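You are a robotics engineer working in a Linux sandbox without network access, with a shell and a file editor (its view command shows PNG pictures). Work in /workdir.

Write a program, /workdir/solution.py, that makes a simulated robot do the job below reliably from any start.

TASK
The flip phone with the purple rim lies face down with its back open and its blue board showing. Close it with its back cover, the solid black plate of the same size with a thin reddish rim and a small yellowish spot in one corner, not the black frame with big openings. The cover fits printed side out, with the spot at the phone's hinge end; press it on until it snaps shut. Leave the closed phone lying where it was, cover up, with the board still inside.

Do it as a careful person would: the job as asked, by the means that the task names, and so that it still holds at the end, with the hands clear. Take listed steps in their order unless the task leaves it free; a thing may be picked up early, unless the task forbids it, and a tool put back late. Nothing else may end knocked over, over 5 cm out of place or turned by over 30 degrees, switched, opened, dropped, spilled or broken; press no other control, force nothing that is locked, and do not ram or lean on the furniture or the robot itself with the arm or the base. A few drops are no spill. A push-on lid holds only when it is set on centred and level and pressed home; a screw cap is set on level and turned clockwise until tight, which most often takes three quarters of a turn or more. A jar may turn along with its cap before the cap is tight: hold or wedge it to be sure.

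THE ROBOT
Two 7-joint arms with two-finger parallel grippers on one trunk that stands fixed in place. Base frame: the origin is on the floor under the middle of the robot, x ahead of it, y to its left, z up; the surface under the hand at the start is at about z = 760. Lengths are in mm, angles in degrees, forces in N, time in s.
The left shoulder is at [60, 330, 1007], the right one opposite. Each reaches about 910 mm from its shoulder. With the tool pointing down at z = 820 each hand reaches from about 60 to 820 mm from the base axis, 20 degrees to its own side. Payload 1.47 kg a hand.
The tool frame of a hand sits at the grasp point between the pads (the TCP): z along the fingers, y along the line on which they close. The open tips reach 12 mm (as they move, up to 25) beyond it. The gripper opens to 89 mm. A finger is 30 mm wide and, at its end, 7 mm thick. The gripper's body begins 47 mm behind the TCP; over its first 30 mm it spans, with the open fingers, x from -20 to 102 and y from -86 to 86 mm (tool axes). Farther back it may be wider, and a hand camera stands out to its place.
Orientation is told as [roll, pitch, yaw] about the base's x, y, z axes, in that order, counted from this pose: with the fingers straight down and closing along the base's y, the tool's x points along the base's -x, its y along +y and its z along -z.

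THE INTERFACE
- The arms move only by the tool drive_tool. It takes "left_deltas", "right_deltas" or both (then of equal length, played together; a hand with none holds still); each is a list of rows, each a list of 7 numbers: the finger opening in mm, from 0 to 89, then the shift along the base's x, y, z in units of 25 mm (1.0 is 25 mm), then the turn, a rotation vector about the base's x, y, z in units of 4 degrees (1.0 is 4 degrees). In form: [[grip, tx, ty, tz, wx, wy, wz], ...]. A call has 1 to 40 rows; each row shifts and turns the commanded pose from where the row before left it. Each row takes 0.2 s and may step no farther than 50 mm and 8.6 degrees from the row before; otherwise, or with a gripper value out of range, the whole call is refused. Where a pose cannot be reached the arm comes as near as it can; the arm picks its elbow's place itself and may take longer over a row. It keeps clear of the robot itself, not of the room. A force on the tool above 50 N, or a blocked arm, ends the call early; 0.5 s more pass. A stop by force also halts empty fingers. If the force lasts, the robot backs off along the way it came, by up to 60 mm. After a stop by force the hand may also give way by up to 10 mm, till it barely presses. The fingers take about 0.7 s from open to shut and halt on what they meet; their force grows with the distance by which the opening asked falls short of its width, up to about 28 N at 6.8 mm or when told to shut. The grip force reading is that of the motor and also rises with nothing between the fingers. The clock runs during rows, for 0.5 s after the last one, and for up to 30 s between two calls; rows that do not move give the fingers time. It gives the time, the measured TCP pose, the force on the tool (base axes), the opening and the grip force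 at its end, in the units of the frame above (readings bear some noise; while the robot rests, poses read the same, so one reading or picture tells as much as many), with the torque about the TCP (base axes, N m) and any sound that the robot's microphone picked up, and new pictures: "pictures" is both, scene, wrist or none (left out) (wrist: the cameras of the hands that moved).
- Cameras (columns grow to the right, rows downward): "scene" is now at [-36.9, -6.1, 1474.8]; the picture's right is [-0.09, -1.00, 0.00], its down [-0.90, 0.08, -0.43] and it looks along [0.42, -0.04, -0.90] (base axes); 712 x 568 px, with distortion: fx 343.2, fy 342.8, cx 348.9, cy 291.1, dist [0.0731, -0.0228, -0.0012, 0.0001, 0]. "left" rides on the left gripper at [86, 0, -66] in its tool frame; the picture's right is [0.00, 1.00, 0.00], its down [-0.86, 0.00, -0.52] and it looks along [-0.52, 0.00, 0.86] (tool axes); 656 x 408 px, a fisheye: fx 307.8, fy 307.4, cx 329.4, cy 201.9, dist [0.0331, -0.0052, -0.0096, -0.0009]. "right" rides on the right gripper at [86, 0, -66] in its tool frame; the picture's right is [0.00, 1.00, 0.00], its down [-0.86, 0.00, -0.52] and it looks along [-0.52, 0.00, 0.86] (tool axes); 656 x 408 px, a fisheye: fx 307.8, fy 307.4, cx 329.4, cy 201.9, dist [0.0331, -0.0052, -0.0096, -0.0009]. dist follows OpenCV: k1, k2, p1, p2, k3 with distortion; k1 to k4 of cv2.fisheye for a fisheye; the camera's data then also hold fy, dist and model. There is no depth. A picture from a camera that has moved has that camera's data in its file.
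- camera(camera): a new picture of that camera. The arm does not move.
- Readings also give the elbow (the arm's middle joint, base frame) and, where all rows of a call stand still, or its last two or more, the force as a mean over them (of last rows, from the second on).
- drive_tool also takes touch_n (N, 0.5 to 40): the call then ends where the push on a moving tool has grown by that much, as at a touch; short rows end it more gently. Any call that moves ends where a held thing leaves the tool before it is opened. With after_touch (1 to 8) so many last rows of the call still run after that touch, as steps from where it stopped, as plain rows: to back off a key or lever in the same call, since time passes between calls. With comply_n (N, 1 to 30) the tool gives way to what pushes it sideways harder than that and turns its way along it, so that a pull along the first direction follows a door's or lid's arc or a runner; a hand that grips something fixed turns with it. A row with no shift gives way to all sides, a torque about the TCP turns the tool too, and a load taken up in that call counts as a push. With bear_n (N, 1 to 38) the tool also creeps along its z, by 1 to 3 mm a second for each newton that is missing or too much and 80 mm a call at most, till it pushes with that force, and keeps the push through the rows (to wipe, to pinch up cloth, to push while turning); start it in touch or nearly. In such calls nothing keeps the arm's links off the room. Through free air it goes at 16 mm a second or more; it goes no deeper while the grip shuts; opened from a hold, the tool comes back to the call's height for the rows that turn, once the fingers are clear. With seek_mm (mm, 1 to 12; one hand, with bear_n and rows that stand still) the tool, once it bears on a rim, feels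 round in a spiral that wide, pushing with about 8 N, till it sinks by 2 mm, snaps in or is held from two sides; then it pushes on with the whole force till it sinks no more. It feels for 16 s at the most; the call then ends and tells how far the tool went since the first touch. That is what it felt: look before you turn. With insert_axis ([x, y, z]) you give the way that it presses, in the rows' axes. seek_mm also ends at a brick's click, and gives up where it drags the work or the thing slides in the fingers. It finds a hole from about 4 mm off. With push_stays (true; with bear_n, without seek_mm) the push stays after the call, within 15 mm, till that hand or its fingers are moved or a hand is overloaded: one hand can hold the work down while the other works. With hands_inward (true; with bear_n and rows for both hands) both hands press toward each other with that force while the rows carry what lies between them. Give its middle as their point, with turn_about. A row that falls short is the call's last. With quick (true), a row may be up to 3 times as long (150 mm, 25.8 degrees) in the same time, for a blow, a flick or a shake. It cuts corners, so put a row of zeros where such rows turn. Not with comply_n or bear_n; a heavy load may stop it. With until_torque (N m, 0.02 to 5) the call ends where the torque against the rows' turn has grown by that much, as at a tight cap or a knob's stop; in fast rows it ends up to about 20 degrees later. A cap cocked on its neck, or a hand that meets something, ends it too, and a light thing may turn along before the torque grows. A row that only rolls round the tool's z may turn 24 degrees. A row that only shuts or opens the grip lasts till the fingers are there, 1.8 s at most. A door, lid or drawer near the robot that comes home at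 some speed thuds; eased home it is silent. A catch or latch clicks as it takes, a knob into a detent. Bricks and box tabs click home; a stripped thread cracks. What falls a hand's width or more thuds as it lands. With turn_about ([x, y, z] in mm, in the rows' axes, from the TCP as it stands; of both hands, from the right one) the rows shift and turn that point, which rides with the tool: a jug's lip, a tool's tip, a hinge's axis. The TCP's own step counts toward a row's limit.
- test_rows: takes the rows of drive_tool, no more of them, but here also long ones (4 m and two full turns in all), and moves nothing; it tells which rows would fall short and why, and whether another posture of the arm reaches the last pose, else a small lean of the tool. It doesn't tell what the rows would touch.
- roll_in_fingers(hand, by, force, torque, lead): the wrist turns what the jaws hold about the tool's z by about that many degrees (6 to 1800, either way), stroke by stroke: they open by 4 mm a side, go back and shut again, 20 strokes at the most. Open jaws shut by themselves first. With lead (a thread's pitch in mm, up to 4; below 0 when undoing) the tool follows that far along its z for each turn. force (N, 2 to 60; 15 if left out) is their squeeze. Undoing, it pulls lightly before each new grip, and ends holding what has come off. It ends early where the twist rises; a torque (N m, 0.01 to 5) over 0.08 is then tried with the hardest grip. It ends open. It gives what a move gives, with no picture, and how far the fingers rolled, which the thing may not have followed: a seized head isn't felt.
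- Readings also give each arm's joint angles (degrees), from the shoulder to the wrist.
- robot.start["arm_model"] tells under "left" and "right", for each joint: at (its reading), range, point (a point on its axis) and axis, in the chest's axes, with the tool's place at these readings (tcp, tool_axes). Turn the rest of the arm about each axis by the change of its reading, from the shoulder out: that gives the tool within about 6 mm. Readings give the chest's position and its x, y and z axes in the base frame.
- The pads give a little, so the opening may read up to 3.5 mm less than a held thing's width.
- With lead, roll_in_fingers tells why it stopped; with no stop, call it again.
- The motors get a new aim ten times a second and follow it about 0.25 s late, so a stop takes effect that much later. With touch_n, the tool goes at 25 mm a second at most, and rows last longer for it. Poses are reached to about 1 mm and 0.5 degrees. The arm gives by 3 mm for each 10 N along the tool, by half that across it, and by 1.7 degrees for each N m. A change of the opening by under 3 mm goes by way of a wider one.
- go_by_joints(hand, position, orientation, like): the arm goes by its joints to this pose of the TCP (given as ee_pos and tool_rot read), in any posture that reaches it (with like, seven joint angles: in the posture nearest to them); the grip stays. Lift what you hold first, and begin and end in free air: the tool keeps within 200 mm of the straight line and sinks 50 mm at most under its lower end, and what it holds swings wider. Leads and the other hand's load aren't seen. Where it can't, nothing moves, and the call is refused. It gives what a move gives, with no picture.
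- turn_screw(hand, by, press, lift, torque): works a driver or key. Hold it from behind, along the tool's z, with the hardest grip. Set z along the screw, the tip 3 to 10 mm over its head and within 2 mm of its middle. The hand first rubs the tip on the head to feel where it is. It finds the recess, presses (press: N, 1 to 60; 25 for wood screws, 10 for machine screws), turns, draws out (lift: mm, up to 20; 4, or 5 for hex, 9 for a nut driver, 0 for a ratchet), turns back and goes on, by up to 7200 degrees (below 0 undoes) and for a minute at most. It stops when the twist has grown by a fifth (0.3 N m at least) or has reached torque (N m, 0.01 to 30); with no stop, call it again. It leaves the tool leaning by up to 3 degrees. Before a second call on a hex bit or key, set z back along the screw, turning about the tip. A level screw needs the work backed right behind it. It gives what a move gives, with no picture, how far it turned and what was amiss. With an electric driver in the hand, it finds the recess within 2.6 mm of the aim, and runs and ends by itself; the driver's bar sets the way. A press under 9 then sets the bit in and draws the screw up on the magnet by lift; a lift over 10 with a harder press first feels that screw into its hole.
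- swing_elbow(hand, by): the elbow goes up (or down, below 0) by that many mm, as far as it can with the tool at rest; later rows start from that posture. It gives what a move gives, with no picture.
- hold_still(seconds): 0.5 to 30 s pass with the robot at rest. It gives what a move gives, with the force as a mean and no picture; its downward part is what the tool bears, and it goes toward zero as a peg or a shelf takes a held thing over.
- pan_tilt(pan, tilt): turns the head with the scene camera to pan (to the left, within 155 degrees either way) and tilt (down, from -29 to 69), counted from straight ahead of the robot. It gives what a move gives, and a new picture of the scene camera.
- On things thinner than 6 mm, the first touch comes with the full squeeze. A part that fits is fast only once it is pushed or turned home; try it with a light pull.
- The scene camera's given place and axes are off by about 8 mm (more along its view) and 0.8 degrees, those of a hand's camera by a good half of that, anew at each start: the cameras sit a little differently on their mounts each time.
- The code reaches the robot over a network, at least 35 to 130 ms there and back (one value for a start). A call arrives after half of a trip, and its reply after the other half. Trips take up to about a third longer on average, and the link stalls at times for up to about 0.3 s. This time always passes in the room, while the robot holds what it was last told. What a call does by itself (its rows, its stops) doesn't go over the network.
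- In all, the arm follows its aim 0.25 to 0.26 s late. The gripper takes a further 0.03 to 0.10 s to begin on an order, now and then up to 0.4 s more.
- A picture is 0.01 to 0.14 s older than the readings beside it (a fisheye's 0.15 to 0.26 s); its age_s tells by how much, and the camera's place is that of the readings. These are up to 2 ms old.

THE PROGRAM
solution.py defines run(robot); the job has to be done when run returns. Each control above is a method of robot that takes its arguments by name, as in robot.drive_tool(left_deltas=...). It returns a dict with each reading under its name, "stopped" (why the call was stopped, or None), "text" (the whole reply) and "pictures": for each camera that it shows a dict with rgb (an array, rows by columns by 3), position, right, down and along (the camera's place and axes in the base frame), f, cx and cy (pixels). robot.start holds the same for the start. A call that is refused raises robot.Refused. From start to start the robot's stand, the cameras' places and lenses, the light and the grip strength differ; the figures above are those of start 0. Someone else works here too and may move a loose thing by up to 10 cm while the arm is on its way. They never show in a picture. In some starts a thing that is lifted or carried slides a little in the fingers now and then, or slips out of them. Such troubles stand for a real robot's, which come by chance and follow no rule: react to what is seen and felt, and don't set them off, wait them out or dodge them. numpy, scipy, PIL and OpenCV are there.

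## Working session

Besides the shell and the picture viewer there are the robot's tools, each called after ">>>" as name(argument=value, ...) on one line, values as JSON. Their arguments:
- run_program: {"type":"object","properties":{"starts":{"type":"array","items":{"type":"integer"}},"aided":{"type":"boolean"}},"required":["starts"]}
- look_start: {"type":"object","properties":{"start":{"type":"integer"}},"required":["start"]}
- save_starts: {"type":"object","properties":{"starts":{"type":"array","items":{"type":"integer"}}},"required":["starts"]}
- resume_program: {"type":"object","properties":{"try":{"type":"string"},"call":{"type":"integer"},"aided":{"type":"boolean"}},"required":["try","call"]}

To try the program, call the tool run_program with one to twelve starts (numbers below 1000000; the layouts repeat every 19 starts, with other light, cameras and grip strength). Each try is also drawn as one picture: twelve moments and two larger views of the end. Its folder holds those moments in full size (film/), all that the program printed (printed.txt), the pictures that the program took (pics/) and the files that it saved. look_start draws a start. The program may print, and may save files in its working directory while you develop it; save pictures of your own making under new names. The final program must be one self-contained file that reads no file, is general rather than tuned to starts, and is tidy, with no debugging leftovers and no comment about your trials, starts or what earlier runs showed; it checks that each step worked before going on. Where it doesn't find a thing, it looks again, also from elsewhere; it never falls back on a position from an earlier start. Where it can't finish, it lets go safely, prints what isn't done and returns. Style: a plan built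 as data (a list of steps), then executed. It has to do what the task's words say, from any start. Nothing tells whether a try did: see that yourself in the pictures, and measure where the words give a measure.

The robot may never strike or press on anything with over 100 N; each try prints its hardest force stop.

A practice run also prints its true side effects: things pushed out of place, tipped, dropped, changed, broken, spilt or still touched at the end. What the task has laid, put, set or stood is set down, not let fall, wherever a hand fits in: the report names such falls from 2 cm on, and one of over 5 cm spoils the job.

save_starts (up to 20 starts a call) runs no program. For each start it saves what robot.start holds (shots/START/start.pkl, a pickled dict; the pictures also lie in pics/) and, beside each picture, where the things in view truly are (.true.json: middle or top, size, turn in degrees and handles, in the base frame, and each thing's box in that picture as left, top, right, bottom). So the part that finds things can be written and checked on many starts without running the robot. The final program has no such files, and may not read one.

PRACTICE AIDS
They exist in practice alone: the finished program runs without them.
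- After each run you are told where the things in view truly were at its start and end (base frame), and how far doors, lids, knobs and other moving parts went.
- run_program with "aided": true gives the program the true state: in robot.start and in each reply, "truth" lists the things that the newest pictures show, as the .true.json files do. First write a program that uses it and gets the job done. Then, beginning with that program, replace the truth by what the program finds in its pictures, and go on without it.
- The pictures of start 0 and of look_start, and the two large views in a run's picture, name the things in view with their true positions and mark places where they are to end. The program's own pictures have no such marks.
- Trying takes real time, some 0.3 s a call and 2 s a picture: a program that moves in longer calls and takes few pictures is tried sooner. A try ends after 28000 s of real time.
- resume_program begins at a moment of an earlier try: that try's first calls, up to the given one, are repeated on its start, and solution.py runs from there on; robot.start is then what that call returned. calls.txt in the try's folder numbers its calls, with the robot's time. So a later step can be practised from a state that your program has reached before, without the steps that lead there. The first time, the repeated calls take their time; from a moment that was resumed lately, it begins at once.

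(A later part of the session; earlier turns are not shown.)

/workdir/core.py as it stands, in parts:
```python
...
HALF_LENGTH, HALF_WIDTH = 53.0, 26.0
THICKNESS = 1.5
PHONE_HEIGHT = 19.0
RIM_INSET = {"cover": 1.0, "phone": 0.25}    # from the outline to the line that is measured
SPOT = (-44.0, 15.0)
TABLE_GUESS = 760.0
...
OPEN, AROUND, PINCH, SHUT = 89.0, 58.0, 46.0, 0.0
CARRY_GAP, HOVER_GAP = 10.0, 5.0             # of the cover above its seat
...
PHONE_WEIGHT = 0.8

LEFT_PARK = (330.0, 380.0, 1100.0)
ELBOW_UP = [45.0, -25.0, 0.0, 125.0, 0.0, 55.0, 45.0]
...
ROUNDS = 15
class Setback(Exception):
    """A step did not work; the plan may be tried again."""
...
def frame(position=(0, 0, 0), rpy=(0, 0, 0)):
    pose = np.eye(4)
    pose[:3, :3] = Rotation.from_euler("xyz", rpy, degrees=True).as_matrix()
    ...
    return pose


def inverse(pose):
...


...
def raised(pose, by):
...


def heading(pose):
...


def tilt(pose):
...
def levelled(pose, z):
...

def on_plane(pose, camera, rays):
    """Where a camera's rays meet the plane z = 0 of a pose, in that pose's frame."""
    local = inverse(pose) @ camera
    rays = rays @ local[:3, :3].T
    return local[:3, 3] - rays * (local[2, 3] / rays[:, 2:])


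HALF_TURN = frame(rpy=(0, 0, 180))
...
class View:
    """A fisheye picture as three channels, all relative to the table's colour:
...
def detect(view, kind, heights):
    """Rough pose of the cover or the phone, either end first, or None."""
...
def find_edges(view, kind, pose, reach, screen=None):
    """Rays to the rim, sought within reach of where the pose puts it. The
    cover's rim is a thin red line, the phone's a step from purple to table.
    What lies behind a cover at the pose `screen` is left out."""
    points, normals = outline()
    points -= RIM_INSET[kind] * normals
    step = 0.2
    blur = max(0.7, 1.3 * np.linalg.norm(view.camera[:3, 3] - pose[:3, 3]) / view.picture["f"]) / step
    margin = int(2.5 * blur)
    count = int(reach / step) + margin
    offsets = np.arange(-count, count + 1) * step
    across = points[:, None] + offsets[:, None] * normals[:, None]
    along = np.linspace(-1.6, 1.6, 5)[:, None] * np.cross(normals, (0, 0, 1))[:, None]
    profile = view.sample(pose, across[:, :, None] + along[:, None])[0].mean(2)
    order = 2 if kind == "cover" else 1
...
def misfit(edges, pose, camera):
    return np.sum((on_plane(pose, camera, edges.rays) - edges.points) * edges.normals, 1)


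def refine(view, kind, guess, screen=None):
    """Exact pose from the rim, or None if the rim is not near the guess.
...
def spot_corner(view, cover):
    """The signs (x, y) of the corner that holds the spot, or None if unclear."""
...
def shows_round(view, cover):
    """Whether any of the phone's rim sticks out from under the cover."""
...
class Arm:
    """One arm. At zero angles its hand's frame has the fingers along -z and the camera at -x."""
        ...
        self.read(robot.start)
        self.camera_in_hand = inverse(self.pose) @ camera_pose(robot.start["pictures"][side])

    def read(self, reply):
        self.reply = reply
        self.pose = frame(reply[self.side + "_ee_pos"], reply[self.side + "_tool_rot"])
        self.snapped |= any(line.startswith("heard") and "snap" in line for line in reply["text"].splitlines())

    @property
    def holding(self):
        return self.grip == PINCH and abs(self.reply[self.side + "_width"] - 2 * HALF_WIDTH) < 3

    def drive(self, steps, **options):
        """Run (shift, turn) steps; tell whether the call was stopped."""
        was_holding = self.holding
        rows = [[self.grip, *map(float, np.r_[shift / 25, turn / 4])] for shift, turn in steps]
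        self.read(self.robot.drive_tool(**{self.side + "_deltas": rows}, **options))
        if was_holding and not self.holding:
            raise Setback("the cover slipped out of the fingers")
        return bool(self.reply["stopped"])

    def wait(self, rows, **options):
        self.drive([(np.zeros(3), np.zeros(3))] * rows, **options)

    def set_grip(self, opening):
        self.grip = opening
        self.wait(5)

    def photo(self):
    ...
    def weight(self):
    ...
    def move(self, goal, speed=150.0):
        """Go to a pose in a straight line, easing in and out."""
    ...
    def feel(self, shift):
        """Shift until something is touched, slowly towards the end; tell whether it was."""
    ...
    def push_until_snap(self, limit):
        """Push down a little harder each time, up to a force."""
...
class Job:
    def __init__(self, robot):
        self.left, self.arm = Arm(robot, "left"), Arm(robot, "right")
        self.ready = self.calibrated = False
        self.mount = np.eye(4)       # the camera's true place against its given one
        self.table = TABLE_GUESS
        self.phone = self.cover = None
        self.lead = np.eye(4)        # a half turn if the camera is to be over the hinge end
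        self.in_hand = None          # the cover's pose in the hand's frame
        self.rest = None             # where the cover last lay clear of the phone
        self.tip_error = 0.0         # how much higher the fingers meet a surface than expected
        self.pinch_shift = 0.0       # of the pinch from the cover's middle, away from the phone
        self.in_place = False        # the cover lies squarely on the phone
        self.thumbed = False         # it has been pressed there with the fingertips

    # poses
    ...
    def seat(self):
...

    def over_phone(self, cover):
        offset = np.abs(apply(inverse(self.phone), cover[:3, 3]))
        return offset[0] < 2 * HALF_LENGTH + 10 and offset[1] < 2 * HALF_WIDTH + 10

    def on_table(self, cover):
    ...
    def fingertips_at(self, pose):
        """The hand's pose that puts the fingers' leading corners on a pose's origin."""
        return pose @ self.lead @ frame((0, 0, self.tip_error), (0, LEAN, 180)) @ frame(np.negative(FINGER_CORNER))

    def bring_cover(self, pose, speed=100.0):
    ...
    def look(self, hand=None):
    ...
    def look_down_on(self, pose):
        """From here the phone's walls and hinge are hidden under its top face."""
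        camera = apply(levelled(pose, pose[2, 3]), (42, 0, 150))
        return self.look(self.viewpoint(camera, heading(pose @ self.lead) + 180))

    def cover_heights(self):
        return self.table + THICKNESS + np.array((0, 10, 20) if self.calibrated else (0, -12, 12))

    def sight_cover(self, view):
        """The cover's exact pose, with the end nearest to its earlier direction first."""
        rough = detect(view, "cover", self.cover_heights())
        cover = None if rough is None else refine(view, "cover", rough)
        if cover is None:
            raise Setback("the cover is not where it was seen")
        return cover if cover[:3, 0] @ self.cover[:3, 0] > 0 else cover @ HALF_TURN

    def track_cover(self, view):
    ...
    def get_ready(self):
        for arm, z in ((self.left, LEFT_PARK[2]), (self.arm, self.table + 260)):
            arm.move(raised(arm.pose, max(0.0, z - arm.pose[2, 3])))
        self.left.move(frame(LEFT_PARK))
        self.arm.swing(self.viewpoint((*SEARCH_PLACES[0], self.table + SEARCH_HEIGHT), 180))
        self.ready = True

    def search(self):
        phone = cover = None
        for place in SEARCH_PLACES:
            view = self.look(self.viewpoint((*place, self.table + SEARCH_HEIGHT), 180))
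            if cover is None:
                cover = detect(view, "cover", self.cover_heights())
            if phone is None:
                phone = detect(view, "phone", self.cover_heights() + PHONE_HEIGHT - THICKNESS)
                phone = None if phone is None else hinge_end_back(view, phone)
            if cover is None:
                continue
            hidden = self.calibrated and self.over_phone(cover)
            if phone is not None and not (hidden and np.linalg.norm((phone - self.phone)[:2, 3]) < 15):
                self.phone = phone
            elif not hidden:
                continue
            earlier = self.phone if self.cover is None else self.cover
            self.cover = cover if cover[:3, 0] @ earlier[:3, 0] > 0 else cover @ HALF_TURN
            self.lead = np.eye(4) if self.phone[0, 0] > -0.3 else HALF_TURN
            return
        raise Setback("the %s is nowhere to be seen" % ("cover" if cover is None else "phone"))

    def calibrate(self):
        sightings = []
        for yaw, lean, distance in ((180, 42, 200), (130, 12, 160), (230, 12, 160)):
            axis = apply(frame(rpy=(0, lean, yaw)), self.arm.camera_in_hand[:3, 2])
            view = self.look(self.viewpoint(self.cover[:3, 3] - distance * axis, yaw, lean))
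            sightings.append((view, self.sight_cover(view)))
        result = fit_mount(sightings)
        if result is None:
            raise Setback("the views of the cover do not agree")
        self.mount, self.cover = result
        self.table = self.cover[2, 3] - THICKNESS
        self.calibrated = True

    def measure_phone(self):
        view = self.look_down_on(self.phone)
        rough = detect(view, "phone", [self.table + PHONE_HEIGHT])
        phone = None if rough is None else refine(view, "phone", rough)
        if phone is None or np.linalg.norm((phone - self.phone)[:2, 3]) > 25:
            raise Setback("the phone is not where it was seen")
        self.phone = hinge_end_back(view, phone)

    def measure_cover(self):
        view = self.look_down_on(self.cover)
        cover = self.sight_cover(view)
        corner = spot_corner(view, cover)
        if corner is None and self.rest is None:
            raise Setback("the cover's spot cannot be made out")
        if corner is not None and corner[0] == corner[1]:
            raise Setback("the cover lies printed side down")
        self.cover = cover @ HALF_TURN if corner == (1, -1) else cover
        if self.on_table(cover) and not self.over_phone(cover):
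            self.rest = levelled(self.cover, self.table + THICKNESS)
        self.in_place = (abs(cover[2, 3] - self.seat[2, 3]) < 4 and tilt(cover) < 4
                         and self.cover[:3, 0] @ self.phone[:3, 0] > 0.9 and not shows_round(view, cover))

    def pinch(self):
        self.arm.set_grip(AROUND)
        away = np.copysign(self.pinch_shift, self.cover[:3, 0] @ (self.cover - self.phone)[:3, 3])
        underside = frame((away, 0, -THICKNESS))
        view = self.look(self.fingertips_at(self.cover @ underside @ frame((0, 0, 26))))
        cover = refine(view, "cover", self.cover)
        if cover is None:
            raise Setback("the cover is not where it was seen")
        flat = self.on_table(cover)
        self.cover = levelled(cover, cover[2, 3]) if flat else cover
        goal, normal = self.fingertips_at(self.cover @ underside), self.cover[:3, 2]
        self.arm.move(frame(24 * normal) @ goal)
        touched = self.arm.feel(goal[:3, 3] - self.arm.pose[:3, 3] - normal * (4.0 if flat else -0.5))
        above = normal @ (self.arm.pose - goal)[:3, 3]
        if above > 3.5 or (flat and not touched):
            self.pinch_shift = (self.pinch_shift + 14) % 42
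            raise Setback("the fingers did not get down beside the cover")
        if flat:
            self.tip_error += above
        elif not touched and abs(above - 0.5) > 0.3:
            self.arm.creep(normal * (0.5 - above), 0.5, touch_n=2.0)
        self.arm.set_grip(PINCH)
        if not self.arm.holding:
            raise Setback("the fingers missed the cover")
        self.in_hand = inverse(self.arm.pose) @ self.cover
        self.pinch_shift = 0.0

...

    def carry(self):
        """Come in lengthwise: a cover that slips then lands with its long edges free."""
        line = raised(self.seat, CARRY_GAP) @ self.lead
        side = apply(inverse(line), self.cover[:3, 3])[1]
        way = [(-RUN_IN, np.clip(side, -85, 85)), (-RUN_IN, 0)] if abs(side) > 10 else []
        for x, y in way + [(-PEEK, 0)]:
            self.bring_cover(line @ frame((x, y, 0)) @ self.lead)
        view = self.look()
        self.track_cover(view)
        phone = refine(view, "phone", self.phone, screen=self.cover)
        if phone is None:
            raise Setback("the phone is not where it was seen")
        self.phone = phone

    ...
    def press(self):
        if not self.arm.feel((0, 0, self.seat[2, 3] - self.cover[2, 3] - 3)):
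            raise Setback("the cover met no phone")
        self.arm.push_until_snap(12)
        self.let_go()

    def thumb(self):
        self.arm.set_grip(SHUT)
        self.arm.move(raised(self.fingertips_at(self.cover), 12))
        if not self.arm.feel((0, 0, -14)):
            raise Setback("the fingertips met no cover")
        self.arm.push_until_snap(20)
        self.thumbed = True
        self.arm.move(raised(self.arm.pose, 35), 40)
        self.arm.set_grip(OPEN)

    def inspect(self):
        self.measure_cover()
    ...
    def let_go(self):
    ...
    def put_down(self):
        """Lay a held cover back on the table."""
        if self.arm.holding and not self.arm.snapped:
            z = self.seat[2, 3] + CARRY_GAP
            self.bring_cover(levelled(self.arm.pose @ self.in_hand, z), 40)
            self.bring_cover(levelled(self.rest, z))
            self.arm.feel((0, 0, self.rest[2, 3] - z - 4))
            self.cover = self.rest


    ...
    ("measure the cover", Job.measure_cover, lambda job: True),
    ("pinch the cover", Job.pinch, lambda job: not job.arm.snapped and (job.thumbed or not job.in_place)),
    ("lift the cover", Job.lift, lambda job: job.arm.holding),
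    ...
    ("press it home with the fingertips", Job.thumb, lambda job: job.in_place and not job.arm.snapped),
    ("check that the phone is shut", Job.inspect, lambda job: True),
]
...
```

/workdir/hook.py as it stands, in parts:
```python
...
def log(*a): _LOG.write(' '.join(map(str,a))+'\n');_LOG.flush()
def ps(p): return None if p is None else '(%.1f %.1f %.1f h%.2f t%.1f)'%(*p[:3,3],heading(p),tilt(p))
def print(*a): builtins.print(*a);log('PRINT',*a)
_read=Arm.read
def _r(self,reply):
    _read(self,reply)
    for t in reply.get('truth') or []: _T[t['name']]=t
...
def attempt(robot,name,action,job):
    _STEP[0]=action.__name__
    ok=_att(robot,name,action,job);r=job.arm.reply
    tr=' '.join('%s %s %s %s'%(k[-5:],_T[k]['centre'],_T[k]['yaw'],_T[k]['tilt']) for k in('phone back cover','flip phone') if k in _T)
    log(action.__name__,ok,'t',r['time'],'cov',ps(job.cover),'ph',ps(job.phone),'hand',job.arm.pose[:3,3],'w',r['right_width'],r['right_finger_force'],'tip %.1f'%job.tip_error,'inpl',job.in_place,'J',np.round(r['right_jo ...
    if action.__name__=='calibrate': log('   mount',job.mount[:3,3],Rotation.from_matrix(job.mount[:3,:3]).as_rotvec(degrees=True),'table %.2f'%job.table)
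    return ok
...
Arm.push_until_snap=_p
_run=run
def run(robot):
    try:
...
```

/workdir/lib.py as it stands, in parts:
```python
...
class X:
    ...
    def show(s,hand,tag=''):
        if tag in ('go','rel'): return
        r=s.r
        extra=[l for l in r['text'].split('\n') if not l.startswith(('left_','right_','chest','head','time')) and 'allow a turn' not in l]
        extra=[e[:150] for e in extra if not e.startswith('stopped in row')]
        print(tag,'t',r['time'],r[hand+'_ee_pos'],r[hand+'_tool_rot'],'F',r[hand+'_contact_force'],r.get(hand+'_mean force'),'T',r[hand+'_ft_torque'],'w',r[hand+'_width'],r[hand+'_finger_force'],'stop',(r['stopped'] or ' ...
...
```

```bash
cd /workdir && for s in 12 14; do grep -vE "det |get_ready|withdraw|push|mount" runs/013_start$s/log.txt | sed -E 's/ph \([^)]*\)//; s/J \[[^]]*\]//; s/stopped in row//; s/the force on the tool changed.*now l/touch/' | cut -c1-200 | tail -n +6; echo; done
cat > t5.py <<'E'
import pickle,glob,re,sys
from core import *
import core
np.set_printoptions(precision=2,suppress=True,linewidth=200)
dirs=np.array([(1,0,0),(-1,0,0),(0,1,0),(0,-1,0)])
A=[]
for d in sorted(glob.glob('runs/01[23]_*')):
    D=pickle.load(open(d+'/data.pkl','rb'));L=open(d+'/log.txt').read()
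    g=lambda tag:[x for x in D if x['tag']==tag]
    P=np.array(D[0]['truth']['flip phone']['centre'][:2],float);C=np.array(D[0]['truth']['phone back cover']['centre'][:2],float)
    full=g('measure_cover')[0]['phone'];peek=g('line_up')[-1]['phone'];cov=g('pinch')[0]['cover']
    o=[]
    for x,scr in ((g('measure_phone')[0],None),(g('carry')[-1],1)):
        v=View(x['pic'],x['mount'])
        if scr: scr=g('line_up')[-1]['cover'] if 0 else refine(v,'cover',levelled(frame((*(P-(60,0)),0)),x['table']+30.5))
        e=find_edges(v,'phone',full,1.5,scr);r=misfit(e,full,v.camera)
        o+=[np.median(r[e.normals@k>.5]) if (e.normals@k>.5).any() else 0 for k in dirs]
    pf=np.array(re.findall(r'push from \(([-\d.]+) ([-\d.]+) ([-\d.]+)',L)[-1],float);pt=np.array(re.findall(r'push to \(([-\d.]+) ([-\d.]+) ([-\d.]+)',L)[-1],float)
    h=g('line_up')[-1]['hand'][:3,3]
    row=np.r_[cov[:2,3]-C,full[:2,3]-P,peek[:2,3]-P,heading(cov),heading(full),heading(peek),x['table']-760,o,(pf-h)[:2],(pt-pf)[:2],len(g('line_up'))]
    A.append(row)
A=np.array(A)
print('covxy fullxy peekxy hc hf hp table | full sides +x -x +y -y | peek sides | descent xy | push xy | n');print(A.mean(0));print(A.std(0));print(np.std(A[:,7]-A[:,6]),np.std(A[:,8]-A[:,6]));print(A[:,-5:].T)
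E
python t5.py
```

```text
pinch True t 46.2 cov (430.0 -79.1 761.4 h-0.76 t0.0)  hand [435.2 -79.6 787.1] w 51.9 13.4 tip 0.2 inpl False  | cover [430.0, -79.0, 761.0] 90.0 0 phone [430.0, 100.0, 773.0] 90.0 0
lift True t 50.0 cov (429.9 -78.9 789.9 h-0.64 t0.6)  hand [435.4 -79.6 815.4] w 51.9 13.6 tip 0.2 inpl False  | cover [430.0, -79.0, 789.0] 90.0 0 phone [430.0, 100.0, 773.0] 90.0 0
      ! (340.7 101.5 816.0 h179.40 t24.7)  7 (right hand): the held thing left the tool; the commanded pose is now the measured one [] [0.4, -0.7, 0.2]
PRINT Could not carry the cover to the phone: the cover slipped out of the fingers.
carry False t 54.6 cov (429.9 -78.9 789.9 h-0.64 t0.6)  hand [340.7 101.5 816. ] w 48.1 0.0 tip 0.2 inpl False  | cover [338.0, 106.0, 772.0] 88.0 12 phone [430.0, 100.0, 773.0] 90.0 0
put_down True t 54.6 cov (429.9 -78.9 789.9 h-0.64 t0.6)  hand [340.7 101.5 816. ] w 48.1 0.0 tip 0.2 inpl False  | cover [338.0, 106.0, 772.0] 88.0 12 phone [430.0, 100.0, 773.0] 90.0 0
let_go True t 59.8 cov (429.9 -78.9 789.9 h-0.64 t0.6)  hand [340.2 100.8 852.8] w 88.7 0.0 tip 0.2 inpl False  | cover [338.0, 106.0, 772.0] 88.0 12 phone [430.0, 100.0, 773.0] 90.0 0
search True t 62.7 cov (342.1 106.0 771.4 h0.00 t0.0)  hand [328.9   0.  985.4] w 88.7 0.1 tip 0.2 inpl False  | cover [338.0, 106.0, 772.0] 88.0 12 phone [430.0, 100.0, 773.0] 90.0 0
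measure_cover True t 67.1 cov (337.7 106.3 773.0 h-3.30 t12.4)  hand [334.8 106.2 823. ] w 88.7 0.1 tip 0.2 inpl False  | cover [338.0, 106.0, 772.0] 88.0 12 phone [430.0, 100.0, 773.0] 90.0 0
pinch True t 80.2 cov (337.4 106.5 772.6 h-3.33 t12.8)  hand [335.8 106.1 797.7] w 51.8 13.2 tip 0.2 inpl False  | cover [338.0, 106.0, 772.0] 88.0 12 phone [430.0, 100.0, 773.0] 90.0 0
lift True t 83.7 cov (337.0 107.0 790.3 h-3.34 t12.5)  hand [335.7 106.2 815.4] w 51.8 13.1 tip 0.2 inpl False  | cover [338.0, 106.0, 790.0] 88.0 12 phone [430.0, 100.0, 773.0] 90.0 0
carry True t 86.0 cov (368.0 101.4 789.8 h-0.31 t0.2)  hand [371.8 101.4 814.8] w 51.8 13.7 tip 0.2 inpl False  | cover [368.0, 101.0, 789.0] 90.0 1 phone [430.0, 100.0, 773.0] 90.0 0
line_up True t 94.2 cov (429.7 99.6 785.8 h-0.89 t0.3)  hand [433.4  99.4 810.8] w 51.8 12.9 tip 0.2 inpl False  | cover [430.0, 99.0, 785.0] 90.0 1 phone [430.0, 100.0, 773.0] 90.0 0
      ! (433.3 99.7 805.9 h179.30 t25.5)  8 (right hand): touch ['heard: snap'] [-0.3, 0.7, -0.3]
press True t 109.6 cov (429.7 99.6 785.8 h-0.89 t0.3)  hand [433.5  99.3 839. ] w 88.6 0.0 tip 0.2 inpl False  | cover [429.0, 100.0, 780.0] 90.0 0 phone [429.0, 100.0, 773.0] 89.0 0
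inspect True t 111.5 cov (429.5 100.2 781.2 h-1.17 t1.0)  hand [420.9 100.8 839.9] w 88.6 0.0 tip 0.2 inpl True  | cover [429.0, 100.0, 780.0] 90.0 0 phone [429.0, 100.0, 773.0] 89.0 0
PRINT The phone is shut.

pinch True t 46.2 cov (379.6 -79.9 760.8 h-0.12 t0.0)  hand [384.8 -79.7 787. ] w 51.7 16.3 tip 1.0 inpl False  | cover [380.0, -80.0, 761.0] 90.0 0 phone [380.0, 100.0, 773.0] 90.0 0
lift True t 50.0 cov (379.1 -80.1 789.5 h-0.07 t0.3)  hand [384.8 -80.1 815.9] w 51.7 16.2 tip 1.0 inpl False  | cover [380.0, -80.0, 790.0] 90.0 0 phone [380.0, 100.0, 773.0] 90.0 0
      ! (289.4 102.5 815.6 h-179.80 t25.2)  7 (right hand): the held thing left the tool; the commanded pose is now the measured one [] [0.0, -0.4, 0.2]
PRINT Could not carry the cover to the phone: the cover slipped out of the fingers.
carry False t 54.4 cov (379.1 -80.1 789.5 h-0.07 t0.3)  hand [289.4 102.5 815.6] w 44.9 0.1 tip 1.0 inpl False  | cover [286.0, 92.0, 772.0] 90.0 12 phone [380.0, 100.0, 773.0] 90.0 0
put_down True t 54.4 cov (379.1 -80.1 789.5 h-0.07 t0.3)  hand [289.4 102.5 815.6] w 44.9 0.1 tip 1.0 inpl False  | cover [286.0, 92.0, 772.0] 90.0 12 phone [380.0, 100.0, 773.0] 90.0 0
let_go True t 59.7 cov (379.1 -80.1 789.5 h-0.07 t0.3)  hand [289.4 103.7 851.8] w 88.8 0.1 tip 1.0 inpl False  | cover [286.0, 92.0, 772.0] 90.0 12 phone [380.0, 100.0, 773.0] 90.0 0
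search True t 62.8 cov (287.2 97.0 760.6 h6.00 t0.0)  hand [329.3  -1.2 982.7] w 88.8 0.1 tip 1.0 inpl False  | cover [286.0, 92.0, 772.0] 90.0 12 phone [380.0, 100.0, 773.0] 90.0 0
measure_cover True t 67.0 cov (285.7 92.2 771.6 h0.34 t12.1)  hand [279.3  97.8 814.6] w 88.8 0.0 tip 1.0 inpl False  | cover [286.0, 92.0, 772.0] 90.0 12 phone [380.0, 100.0, 773.0] 90.0 0
      ! (284.6 91.7 800.1 h-179.80 t37.2)  5 (right hand): the held thing left the tool; the commanded pose is now the measured one [] [0.5, -0.2, 0.4]
pinch True t 81.0 cov (285.4 92.1 771.7 h0.34 t12.3)  hand [284.6  91.7 800.1] w 49.4 0.6 tip 1.0 inpl False  | cover [286.0, 88.0, 772.0] 90.0 12 phone [380.0, 99.0, 773.0] 91.0 0
PRINT Could not lift the cover: the cover slipped out of the fingers.
lift False t 82.4 cov (285.4 92.1 771.7 h0.34 t12.3)  hand [285.2  92.1 805.2] w 46.0 0.0 tip 1.0 inpl False  | cover [286.0, 89.0, 771.0] 90.0 12 phone [380.0, 100.0, 773.0] 90.0 0
put_down True t 82.4 cov (285.4 92.1 771.7 h0.34 t12.3)  hand [285.2  92.1 805.2] w 46.0 0.0 tip 1.0 inpl False  | cover [286.0, 89.0, 771.0] 90.0 12 phone [380.0, 100.0, 773.0] 90.0 0
let_go True t 87.8 cov (285.4 92.1 771.7 h0.34 t12.3)  hand [285.   91.7 840.3] w 88.6 0.0 tip 1.0 inpl False  | cover [286.0, 89.0, 771.0] 90.0 12 phone [380.0, 100.0, 773.0] 90.0 0
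search True t 90.9 cov (286.5 90.9 760.6 h6.00 t0.0)  hand [325.6   2.3 981.8] w 88.6 0.1 tip 1.0 inpl False  | cover [286.0, 89.0, 771.0] 90.0 12 phone [380.0, 100.0, 773.0] 90.0 0
measure_cover True t 95.5 cov (285.8 88.6 771.5 h-0.05 t12.1)  hand [278.4  88.4 814.8] w 88.6 0.1 tip 1.0 inpl False  | cover [286.0, 89.0, 771.0] 90.0 12 phone [380.0, 100.0, 773.0] 90.0 0
pinch True t 109.6 cov (285.6 88.4 771.7 h-0.05 t12.1)  hand [284.4  89.7 797.5] w 51.9 16.7 tip 1.0 inpl False  | cover [286.0, 90.0, 772.0] 91.0 11 phone [380.0, 100.0, 773.0] 90.0 0
lift True t 113.2 cov (284.7 89.1 790.1 h0.45 t12.0)  hand [283.7  89.3 815.8] w 51.9 16.0 tip 1.0 inpl False  | cover [285.0, 89.0, 791.0] 91.0 11 phone [380.0, 100.0, 773.0] 90.0 0
carry True t 118.3 cov (321.1 100.5 787.7 h-0.03 t0.4)  hand [325.2 101.1 812.9] w 51.9 16.4 tip 1.0 inpl False  | cover [322.0, 100.0, 788.0] 90.0 1 phone [380.0, 100.0, 773.0] 90.0 0
line_up True t 122.7 cov (379.4 100.3 784.6 h-0.02 t0.4)  hand [383.  101.  809.7] w 51.9 16.1 tip 1.0 inpl False  | cover [380.0, 100.0, 785.0] 90.0 1 phone [380.0, 100.0, 773.0] 90.0 0
      ! (383.6 101.5 806.5 h-179.80 t25.2)  9 (right hand): touch [] [-0.7, 0.3, 1.6]
      ! (383.7 101.7 805.5 h-179.80 t25.4)  ['heard: snap'] [-0.3, -0.1, 2.8]
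press True t 135.9 cov (379.4 100.3 784.6 h-0.02 t0.4)  hand [383.6 102.  837.3] w 88.9 0.0 tip 1.0 inpl False  | cover [380.0, 101.0, 780.0] 90.0 0 phone [380.0, 101.0, 773.0] 90.0 0
inspect True t 138.0 cov (379.4 100.5 780.0 h-0.10 t0.8)  hand [370.2  99.5 837.6] w 88.9 0.0 tip 1.0 inpl True  | cover [380.0, 101.0, 780.0] 90.0 0 phone [380.0, 101.0, 773.0] 90.0 0
PRINT The phone is shut.

covxy fullxy peekxy hc hf hp table | full sides +x -x +y -y | peek sides | descent xy | push xy | n
[-0.05  0.01  0.06  0.04 -0.77  0.07  0.14  0.12  0.19 -0.51 -0.17 -0.35 -0.02 -0.01 -0.82  0.    0.03 -0.09 -0.13  0.09  0.29  0.72  1.75]
[0.34 0.51 0.3  0.5  0.32 0.45 0.59 0.6  0.67 0.36 0.11 0.21 0.06 0.07 0.21 0.   0.51 0.57 0.64 0.57 0.43 0.53 0.75]
0.03603869863415416 0.0901789770868129
[[ 0.2 -0.5  0.4 -0.2  0.9 -0.1  0.6  0.7 -0.3 -1.1 -1.3 -0.1 -0.1  0.3 -1.2 -0.3]
 [ 0.1  1.3 -1.4  0.  -0.2  0.3  0.5  0.4 -0.3 -0.3  0.1  1.   0.  -0.1  0.1  0. ]
 [ 0.3  0.9 -0.7  0.7  0.3  0.   0.1  0.2  0.8  0.7  0.6  0.2  0.1  0.1  0.8 -0.4]
 [ 0.5  0.3  1.5  0.8  1.5  0.6  0.2  1.   0.8  1.3 -0.4  0.1  0.4  1.4  1.   0.5]
 [ 2.   2.   1.   2.   1.   3.   1.   1.   1.   3.   1.   2.   2.   2.   1.   3. ]]
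```

```bash
cd /workdir && python - <<'E'
s=open('core.py').read()
def rep(a,b,n=1):
    global s
    assert s.count(a)>=1,a
    if n==1: assert s.count(a)==1,a
    s=s.replace(a,b)
rep('''RIM_INSET = {"cover": 1.0, "phone": 0.25}    # from the outline to the line that is measured
''','''RIM_LINE = {"cover": (1.0, 0.0), "phone": (0.15, 1.5)}    # the visible line: inside, below the outline
''')
rep('''    points -= RIM_INSET[kind] * normals
''','''    inside, below = RIM_LINE[kind]
    points -= inside * normals + (0, 0, below)
''')
rep('''def on_plane(pose, camera, rays):
    """Where a camera's rays meet the plane z = 0 of a pose, in that pose's frame."""
    local = inverse(pose) @ camera
    rays = rays @ local[:3, :3].T
    return local[:3, 3] - rays * (local[2, 3] / rays[:, 2:])
''','''def on_plane(pose, camera, rays, z=0.0):
    """Where a camera's rays reach height z in a pose's frame."""
    local = inverse(pose) @ camera
    rays = rays @ local[:3, :3].T
    return local[:3, 3] + rays * (z - local[2, 3]) / rays[:, 2:]
''')
rep("on_plane(pose, camera, edges.rays) - edges.points","on_plane(pose, camera, edges.rays, edges.points[:, 2:]) - edges.points")
rep("LEFT_PARK = (330.0, 380.0, 1100.0)","LEFT_PARK, LEFT_PARK_YAW = (330.0, 380.0, 1100.0), 40.0")
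rep("self.left.move(frame(LEFT_PARK))","self.left.move(frame(LEFT_PARK, (0, 0, LEFT_PARK_YAW)))")
rep('''        return self.grip == PINCH and abs(self.reply[self.side + "_width"] - 2 * HALF_WIDTH) < 3
''','''        width, force = (self.reply[self.side + name] for name in ("_width", "_finger_force"))
        return self.grip == PINCH and -2.5 < width - 2 * HALF_WIDTH < 3 and force > 3
''')
rep('''        self.grip = opening
        self.wait(5)
''','''        self.grip = opening
        self.wait(3)
''')
rep('''        self.lead = np.eye(4)        # a half turn if the camera is to be over the hinge end
''','')
rep("pose @ self.lead @ frame((0, 0, self.tip_error)","pose @ frame((0, 0, self.tip_error)")
rep("heading(pose @ self.lead) + 180","heading(pose) + 180")
rep('''            self.lead = np.eye(4) if self.phone[0, 0] > -0.3 else HALF_TURN
''','')
rep("line = raised(self.seat, CARRY_GAP) @ self.lead","line = raised(self.seat, CARRY_GAP)")
rep("line @ frame((x, y, 0)) @ self.lead","line @ frame((x, y, 0))")
rep('''    def cover_heights(self):
        return self.table + THICKNESS + np.array((0, 10, 20) if self.calibrated else (0, -12, 12))
''','''    def heights(self, kind):
        """Where to look for a thing's top face; the cover may have come to lie on the phone."""
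        if not self.calibrated:
            return self.table + (THICKNESS if kind == "cover" else PHONE_HEIGHT) + np.array((0, -12, 12))
        return self.table + np.array((THICKNESS, 11, 21) if kind == "cover" else (PHONE_HEIGHT,))
''')
rep('detect(view, "phone", self.cover_heights() + PHONE_HEIGHT - THICKNESS)','detect(view, "phone", self.heights("phone"))')
rep('detect(view, "phone", [self.table + PHONE_HEIGHT])','detect(view, "phone", self.heights("phone"))')
rep('self.cover_heights()','self.heights("cover")',2)
rep('''        self.table = self.cover[2, 3] - THICKNESS
''','''        self.table = self.cover[2, 3] - THICKNESS
        self.phone = levelled(self.phone, self.table + PHONE_HEIGHT)
''')
a=s.index("    def measure_cover(self):");b=s.index("    def carry(self):")
s=s[:a]+'''    def measure_cover(self):
        view = self.look_down_on(self.cover)
        self.cover = self.sight_cover(view)
        if self.on_table(self.cover):
            corner = spot_corner(view, self.cover)
            if corner is None and self.rest is None:
                raise Setback("the cover's spot cannot be made out")
            if corner in ((1, 1), (-1, -1)):
                raise Setback("the cover lies printed side down")
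            if corner == (1, -1):
                self.cover = self.cover @ HALF_TURN
            if self.rest is None or not self.over_phone(self.cover):
                self.rest = levelled(self.cover, self.table + THICKNESS)
        self.in_place = (abs(self.cover[2, 3] - self.seat[2, 3]) < 4 and tilt(self.cover) < 4
                         and self.cover[:3, 0] @ self.phone[:3, 0] > 0.9 and not shows_round(view, self.cover))

    def reach_for_cover(self):
        """Bring the open fingers down on both sides of the cover, level with its underside."""
        self.arm.set_grip(AROUND)
        away = np.copysign(self.pinch_shift, self.cover[:3, 0] @ (self.cover - self.phone)[:3, 3])
        underside = frame((away, 0, -THICKNESS))
        view = self.look(self.fingertips_at(self.cover @ underside @ frame((0, 0, 26))))
        cover = refine(view, "cover", self.cover)
        if cover is None:
            raise Setback("the cover is not where it was seen")
        flat = self.on_table(cover)
        self.cover = levelled(cover, cover[2, 3]) if flat else cover
        self.tare = None if flat else self.arm.weight()
        goal, normal = self.fingertips_at(self.cover @ underside), self.cover[:3, 2]
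        self.arm.move(frame(22 * normal) @ goal)
        aim = -4.0 if flat else self.pinch_height
        for _ in range(4):
            touched = self.arm.feel(goal[:3, 3] + aim * normal - self.arm.pose[:3, 3])
            above = normal @ (self.arm.pose - goal)[:3, 3]
            if touched or flat or abs(above - aim) < 0.35:
                break
        if above > 3.5 or (flat and not touched):
            self.pinch_shift = (self.pinch_shift + 14) % 42
            raise Setback("the fingers did not get down beside the cover")
        if flat:
            self.tip_error += above

    def pinch(self):
        self.in_place = self.thumbed = False
        self.arm.set_grip(PINCH)
        if not self.arm.holding:
            self.pinch_height = max(-2.0, self.pinch_height - 0.6)
            raise Setback("the fingers missed the cover")
        self.in_hand = inverse(self.arm.pose) @ self.cover
        self.pinch_shift = 0.0

    def lift(self):
        self.arm.move(raised(self.arm.pose, 5), 20)
        if self.tare is not None and self.arm.weight() - self.tare > PHONE_WEIGHT / 2:
            self.arm.feel((0, 0, -8))
            self.arm.set_grip(AROUND)
            self.pinch_height += 0.7
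            raise Setback("the phone came along with the cover")
        height = (self.arm.pose @ self.in_hand)[2, 3]
        self.arm.move(raised(self.arm.pose, max(0.0, self.seat[2, 3] + CARRY_GAP - height)), 40)
        self.track_cover(self.look())

'''+s[b:]
rep('''        self.pinch_shift = 0.0       # of the pinch from the cover's middle, away from the phone
''','''        self.pinch_shift = 0.0       # of the pinch from the cover's middle, away from the phone
        self.pinch_height = 0.0      # of the fingers against the underside of a cover that lies on the phone
        self.tare = None             # the empty hand's reading before such a pinch
''')
rep('''        self.arm.push_until_snap(12)
        self.let_go()
''','''        self.arm.push_until_snap(12)
''')
rep('''        self.arm.move(raised(self.arm.pose, 35), 40)
        self.arm.set_grip(OPEN)

    def inspect''','''        self.arm.move(raised(self.arm.pose, 15), 40)

    def inspect''')
rep('''    def over_phone(self, cover):''','''    @property
    def carrying(self):
        return self.arm.holding and not self.arm.snapped

    @property
    def to_be_picked(self):
        return not self.arm.snapped and (self.thumbed or not self.in_place)

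    def over_phone(self, cover):''')
rep("        if self.arm.holding and not self.arm.snapped:\n            z =","        if self.carrying:\n            z =")
a=s.index('    ("pinch the cover"');b=s.index('    ("check that the phone')
s=s[:a]+'''    ("reach for the cover", Job.reach_for_cover, lambda job: job.to_be_picked),
    ("pinch the cover", Job.pinch, lambda job: job.to_be_picked),
    ("lift the cover", Job.lift, lambda job: job.carrying),
    ("carry the cover to the phone", Job.carry, lambda job: job.carrying),
    ("line the cover up", Job.line_up, lambda job: job.carrying),
    ("press the cover on", Job.press, lambda job: job.carrying),
    ("press it home with the fingertips", Job.thumb, lambda job: job.in_place and not job.arm.snapped),
    ("let go", Job.let_go, lambda job: job.arm.grip != OPEN),
'''+s[b:]
open('core.py','w').write(s)

h=open('hook.py').read()
h=h.replace("if action.__name__=='calibrate'","if action.__name__=='get_ready': log('   left',np.round(job.left.reply['left_joint angles']).astype(int))\n    if action.__name__=='calibrate'")
h=h.replace("_run=run\n","""_w=Arm.weight
def _wt(self):
    w=_w(self);log('      weight %.2f'%w);return w
Arm.weight=_wt
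_run=run
""")
h=h.replace("def print(*a): builtins.print(*a);log('PRINT',*a)","def print(*a):\n    log('PRINT',*a)\n    if not QUIET or 'Could' not in a[0]: builtins.print(*a)\nQUIET=False")
open('hook.py','w').write(h)
E
cat > drops.py <<'E'
# release the cover at awkward places instead of pressing it on
QUIET=True;ROUNDS=60
SETS={0:[(-60,0,0),(-45,0,0),(-25,1,0),(-10,0,0),(-5,3,2),(-30,-6,5),(0,-8,0),(0,0,0)],
      1:[(-95,-20,0),(-95,-35,0),(-95,-48,0),(-95,-60,0),(-75,0,0),(-50,-40,0),(0,-35,0),(0,-18,0),(0,-62,0),(-2,1,0)]}
_S=[]
def prelude(robot): _S.extend(SETS[int(robot.start['right_ee_pos'][0]>430)] if 'PICK' not in globals() else PICK)
def _drop(job):
    if not _S: return Job.press(job)
    x,y,h=_S.pop(0);log('=== DROP',x,y,h)
    job.bring_cover(raised(job.seat,CARRY_GAP),40)
    job.bring_cover(raised(job.seat,CARRY_GAP)@frame((x,y,0),(0,0,h)))
    job.arm.set_grip(AROUND);job.arm.photo();raise Setback('dropped on purpose')
_drop.__name__='press'
PLAN=[(n,_drop if a is Job.press else a,c) for n,a,c in PLAN]
E
cat > lg.sh <<'E'
#!/bin/bash
# short log of a run
grep -E "DROP|PRINT|weight|reach_for|^pinch|measure_cover|thumb|heard|===|^inspect" $1/log.txt | grep -v "on purpose" | sed -E 's/ph \([^)]*\)//; s/J \[[^]]*\]//; s/stopped in row.*now l/touch/; s/ t [0-9.]+ / /; s/\.0\b//g; s/tip [-0-9.]+//; s/ +/ /g' | cut -c1-${2:-170}
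E
chmod +x lg.sh; cat core.py hook.py drops.py > solution.py; python -c "import ast;ast.parse(open('solution.py').read())"
```

```text
(no output)
```

>>> run_program(starts=[1,2], aided=true)

```text
start 1: the program ran to its end; ended at 1573 s after 975 calls; force stops 2, the hardest at 57 N; side effects: flip phone was pushed out of place; picture: runs/014_start1/film.png
truly, at the start (base frame, mm): flip phone middle [380.0, 50.0, 773.0], turned 90.0 degrees; phone main board middle [380.0, 50.0, 774.0], turned 90.0 degrees; flip phone lid middle [380.0, 50.0, 763.0], turned to -0.0 degrees (shut 0.0, open 160.0); parts tray middle [535.0, 150.0, 768.0], turned 90.0 degrees; alcohol spray trigger middle [540.0, 320.0, 940.0], turned to -0.0 degrees (shut 0.0, open 20.0); dead battery tin middle [535.0, 268.0, 777.0], turned 90.0 degrees; phone back cover middle [380.0, -130.0, 761.0], turned 90.0 degrees; alcohol spray middle [540.0, 350.0, 872.0], turned 90.0 degrees; plastic jar middle [678.0, -38.0, 801.0], turned 86.0 degrees; glue tube middle [725.0, 73.0, 782.0], turned 58.0 degrees; folded bubble wrap middle [706.0, 164.0, 768.0], turned 73.0 degrees; radio board middle [708.0, 49.0, 761.0], turned 98.0 degrees; bright round cell middle [759.0, 114.0, 785.0], turned 70.0 degrees; inverter carton middle [630.0, -379.0, 796.0], turned 105.0 degrees; card reader case lid middle [758.0, 125.0, 775.0], turned 117.0 degrees; card reader middle [758.0, 125.0, 765.0], turned 117.0 degrees
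truly, at the end (base frame, mm): flip phone middle [576.0, 41.0, 773.0], turned 74.0 degrees; alcohol spray trigger middle [540.0, 320.0, 940.0], turned to -0.0 degrees (shut 0.0, open 20.0); phone back cover middle [384.0, -133.0, 761.0], turned 85.0 degrees; alcohol spray middle [540.0, 350.0, 872.0], turned 90.0 degrees; phone main board middle [576.0, 41.0, 774.0], turned 74.0 degrees; flip phone lid middle [576.0, 41.0, 763.0], turned to -0.0 degrees (shut 0.0, open 160.0); parts tray middle [556.0, 168.0, 768.0], turned 94.0 degrees; plastic jar middle [678.0, -38.0, 801.0], turned 86.0 degrees; dead battery tin middle [536.0, 272.0, 777.0], turned 91.0 degrees
truly, parts that move: flip phone lid turns from 0 (shut) to 160 (open) degrees: -0 at the start, -0 to 1.9 on the way, -0 at the end; alcohol spray trigger turns from 0 (shut) to 20 (open) degrees: -0 at the start, -0 to -0 on the way, -0 at the end; battery spring pins slides from 0 (shut) to 3 (open) mm: -0 at the start, -0 to -0 on the way, -0 at the end; display spring pins slides from 0 (shut) to 1 (open) mm: -0 at the start, -0 to -0 on the way, -0 at the end
Not done: the cover is not confirmed shut on the phone.

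start 2: the program ran to its end; ended at 1373 s after 843 calls; force stops 0; side effects: none; picture: runs/014_start2/film.png
truly, at the start (base frame, mm): flip phone middle [380.0, 100.0, 773.0], turned 90.0 degrees; alcohol spray trigger middle [540.0, 370.0, 940.0], turned to -0.0 degrees (shut 0.0, open 20.0); parts tray middle [535.0, 200.0, 768.0], turned 90.0 degrees; dead battery tin middle [535.0, 318.0, 777.0], turned 90.0 degrees; phone main board middle [380.0, 100.0, 774.0], turned 90.0 degrees; battery spring pins middle [370.0, 92.0, 775.0], slid to -0.0 (shut 0.0, open 3.0); alcohol spray middle [540.0, 400.0, 872.0], turned 90.0 degrees; flip phone lid middle [380.0, 100.0, 763.0], turned to -0.0 degrees (shut 0.0, open 160.0); folded bubble wrap middle [706.0, 214.0, 768.0], turned 73.0 degrees; plastic jar middle [678.0, 12.0, 801.0], turned 86.0 degrees; glue tube middle [725.0, 123.0, 782.0], turned 58.0 degrees; display spring pins middle [338.0, 100.0, 771.0], slid to -0.0 (shut 0.0, open 1.0); radio board middle [708.0, 99.0, 761.0], turned 98.0 degrees; bright round cell middle [759.0, 164.0, 785.0], turned 70.0 degrees; phone back cover middle [380.0, -80.0, 761.0], turned 90.0 degrees; card reader case lid middle [758.0, 175.0, 775.0], turned 117.0 degrees
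truly, at the end (base frame, mm): flip phone middle [379.0, 100.0, 773.0], turned 89.0 degrees; battery spring pins middle [370.0, 92.0, 775.0], slid to -0.0 (shut 0.0, open 3.0); display spring pins middle [337.0, 100.0, 771.0], slid to -0.0 (shut 0.0, open 1.0); phone back cover middle [331.0, 48.0, 761.0], turned 87.0 degrees; phone main board middle [380.0, 100.0, 774.0], turned 89.0 degrees; flip phone lid middle [379.0, 100.0, 763.0], turned to -0.0 degrees (shut 0.0, open 160.0); alcohol spray trigger middle [540.0, 370.0, 940.0], turned to -0.0 degrees (shut 0.0, open 20.0); parts tray middle [535.0, 200.0, 768.0], turned 90.0 degrees; alcohol spray middle [540.0, 400.0, 872.0], turned 90.0 degrees; plastic jar middle [678.0, 12.0, 801.0], turned 86.0 degrees; dead battery tin middle [535.0, 318.0, 777.0], turned 90.0 degrees; loudspeaker middle [701.0, -54.0, 773.0], turned 90.0 degrees; radio board middle [708.0, 99.0, 761.0], turned 98.0 degrees; glue tube middle [725.0, 123.0, 782.0], turned 58.0 degrees; folded bubble wrap middle [706.0, 214.0, 768.0], turned 73.0 degrees
truly, parts that move: alcohol spray trigger turns from 0 (shut) to 20 (open) degrees: -0 at the start, -0 to -0 on the way, -0 at the end; battery spring pins slides from 0 (shut) to 3 (open) mm: -0 at the start, -0 to -0 on the way, -0 at the end; flip phone lid turns from 0 (shut) to 160 (open) degrees: -0 at the start, -0 to -0 on the way, -0 at the end; display spring pins slides from 0 (shut) to 1 (open) mm: -0 at the start, -0.4 to -0 on the way, -0 at the end
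Not done: the cover is not confirmed shut on the phone.
```

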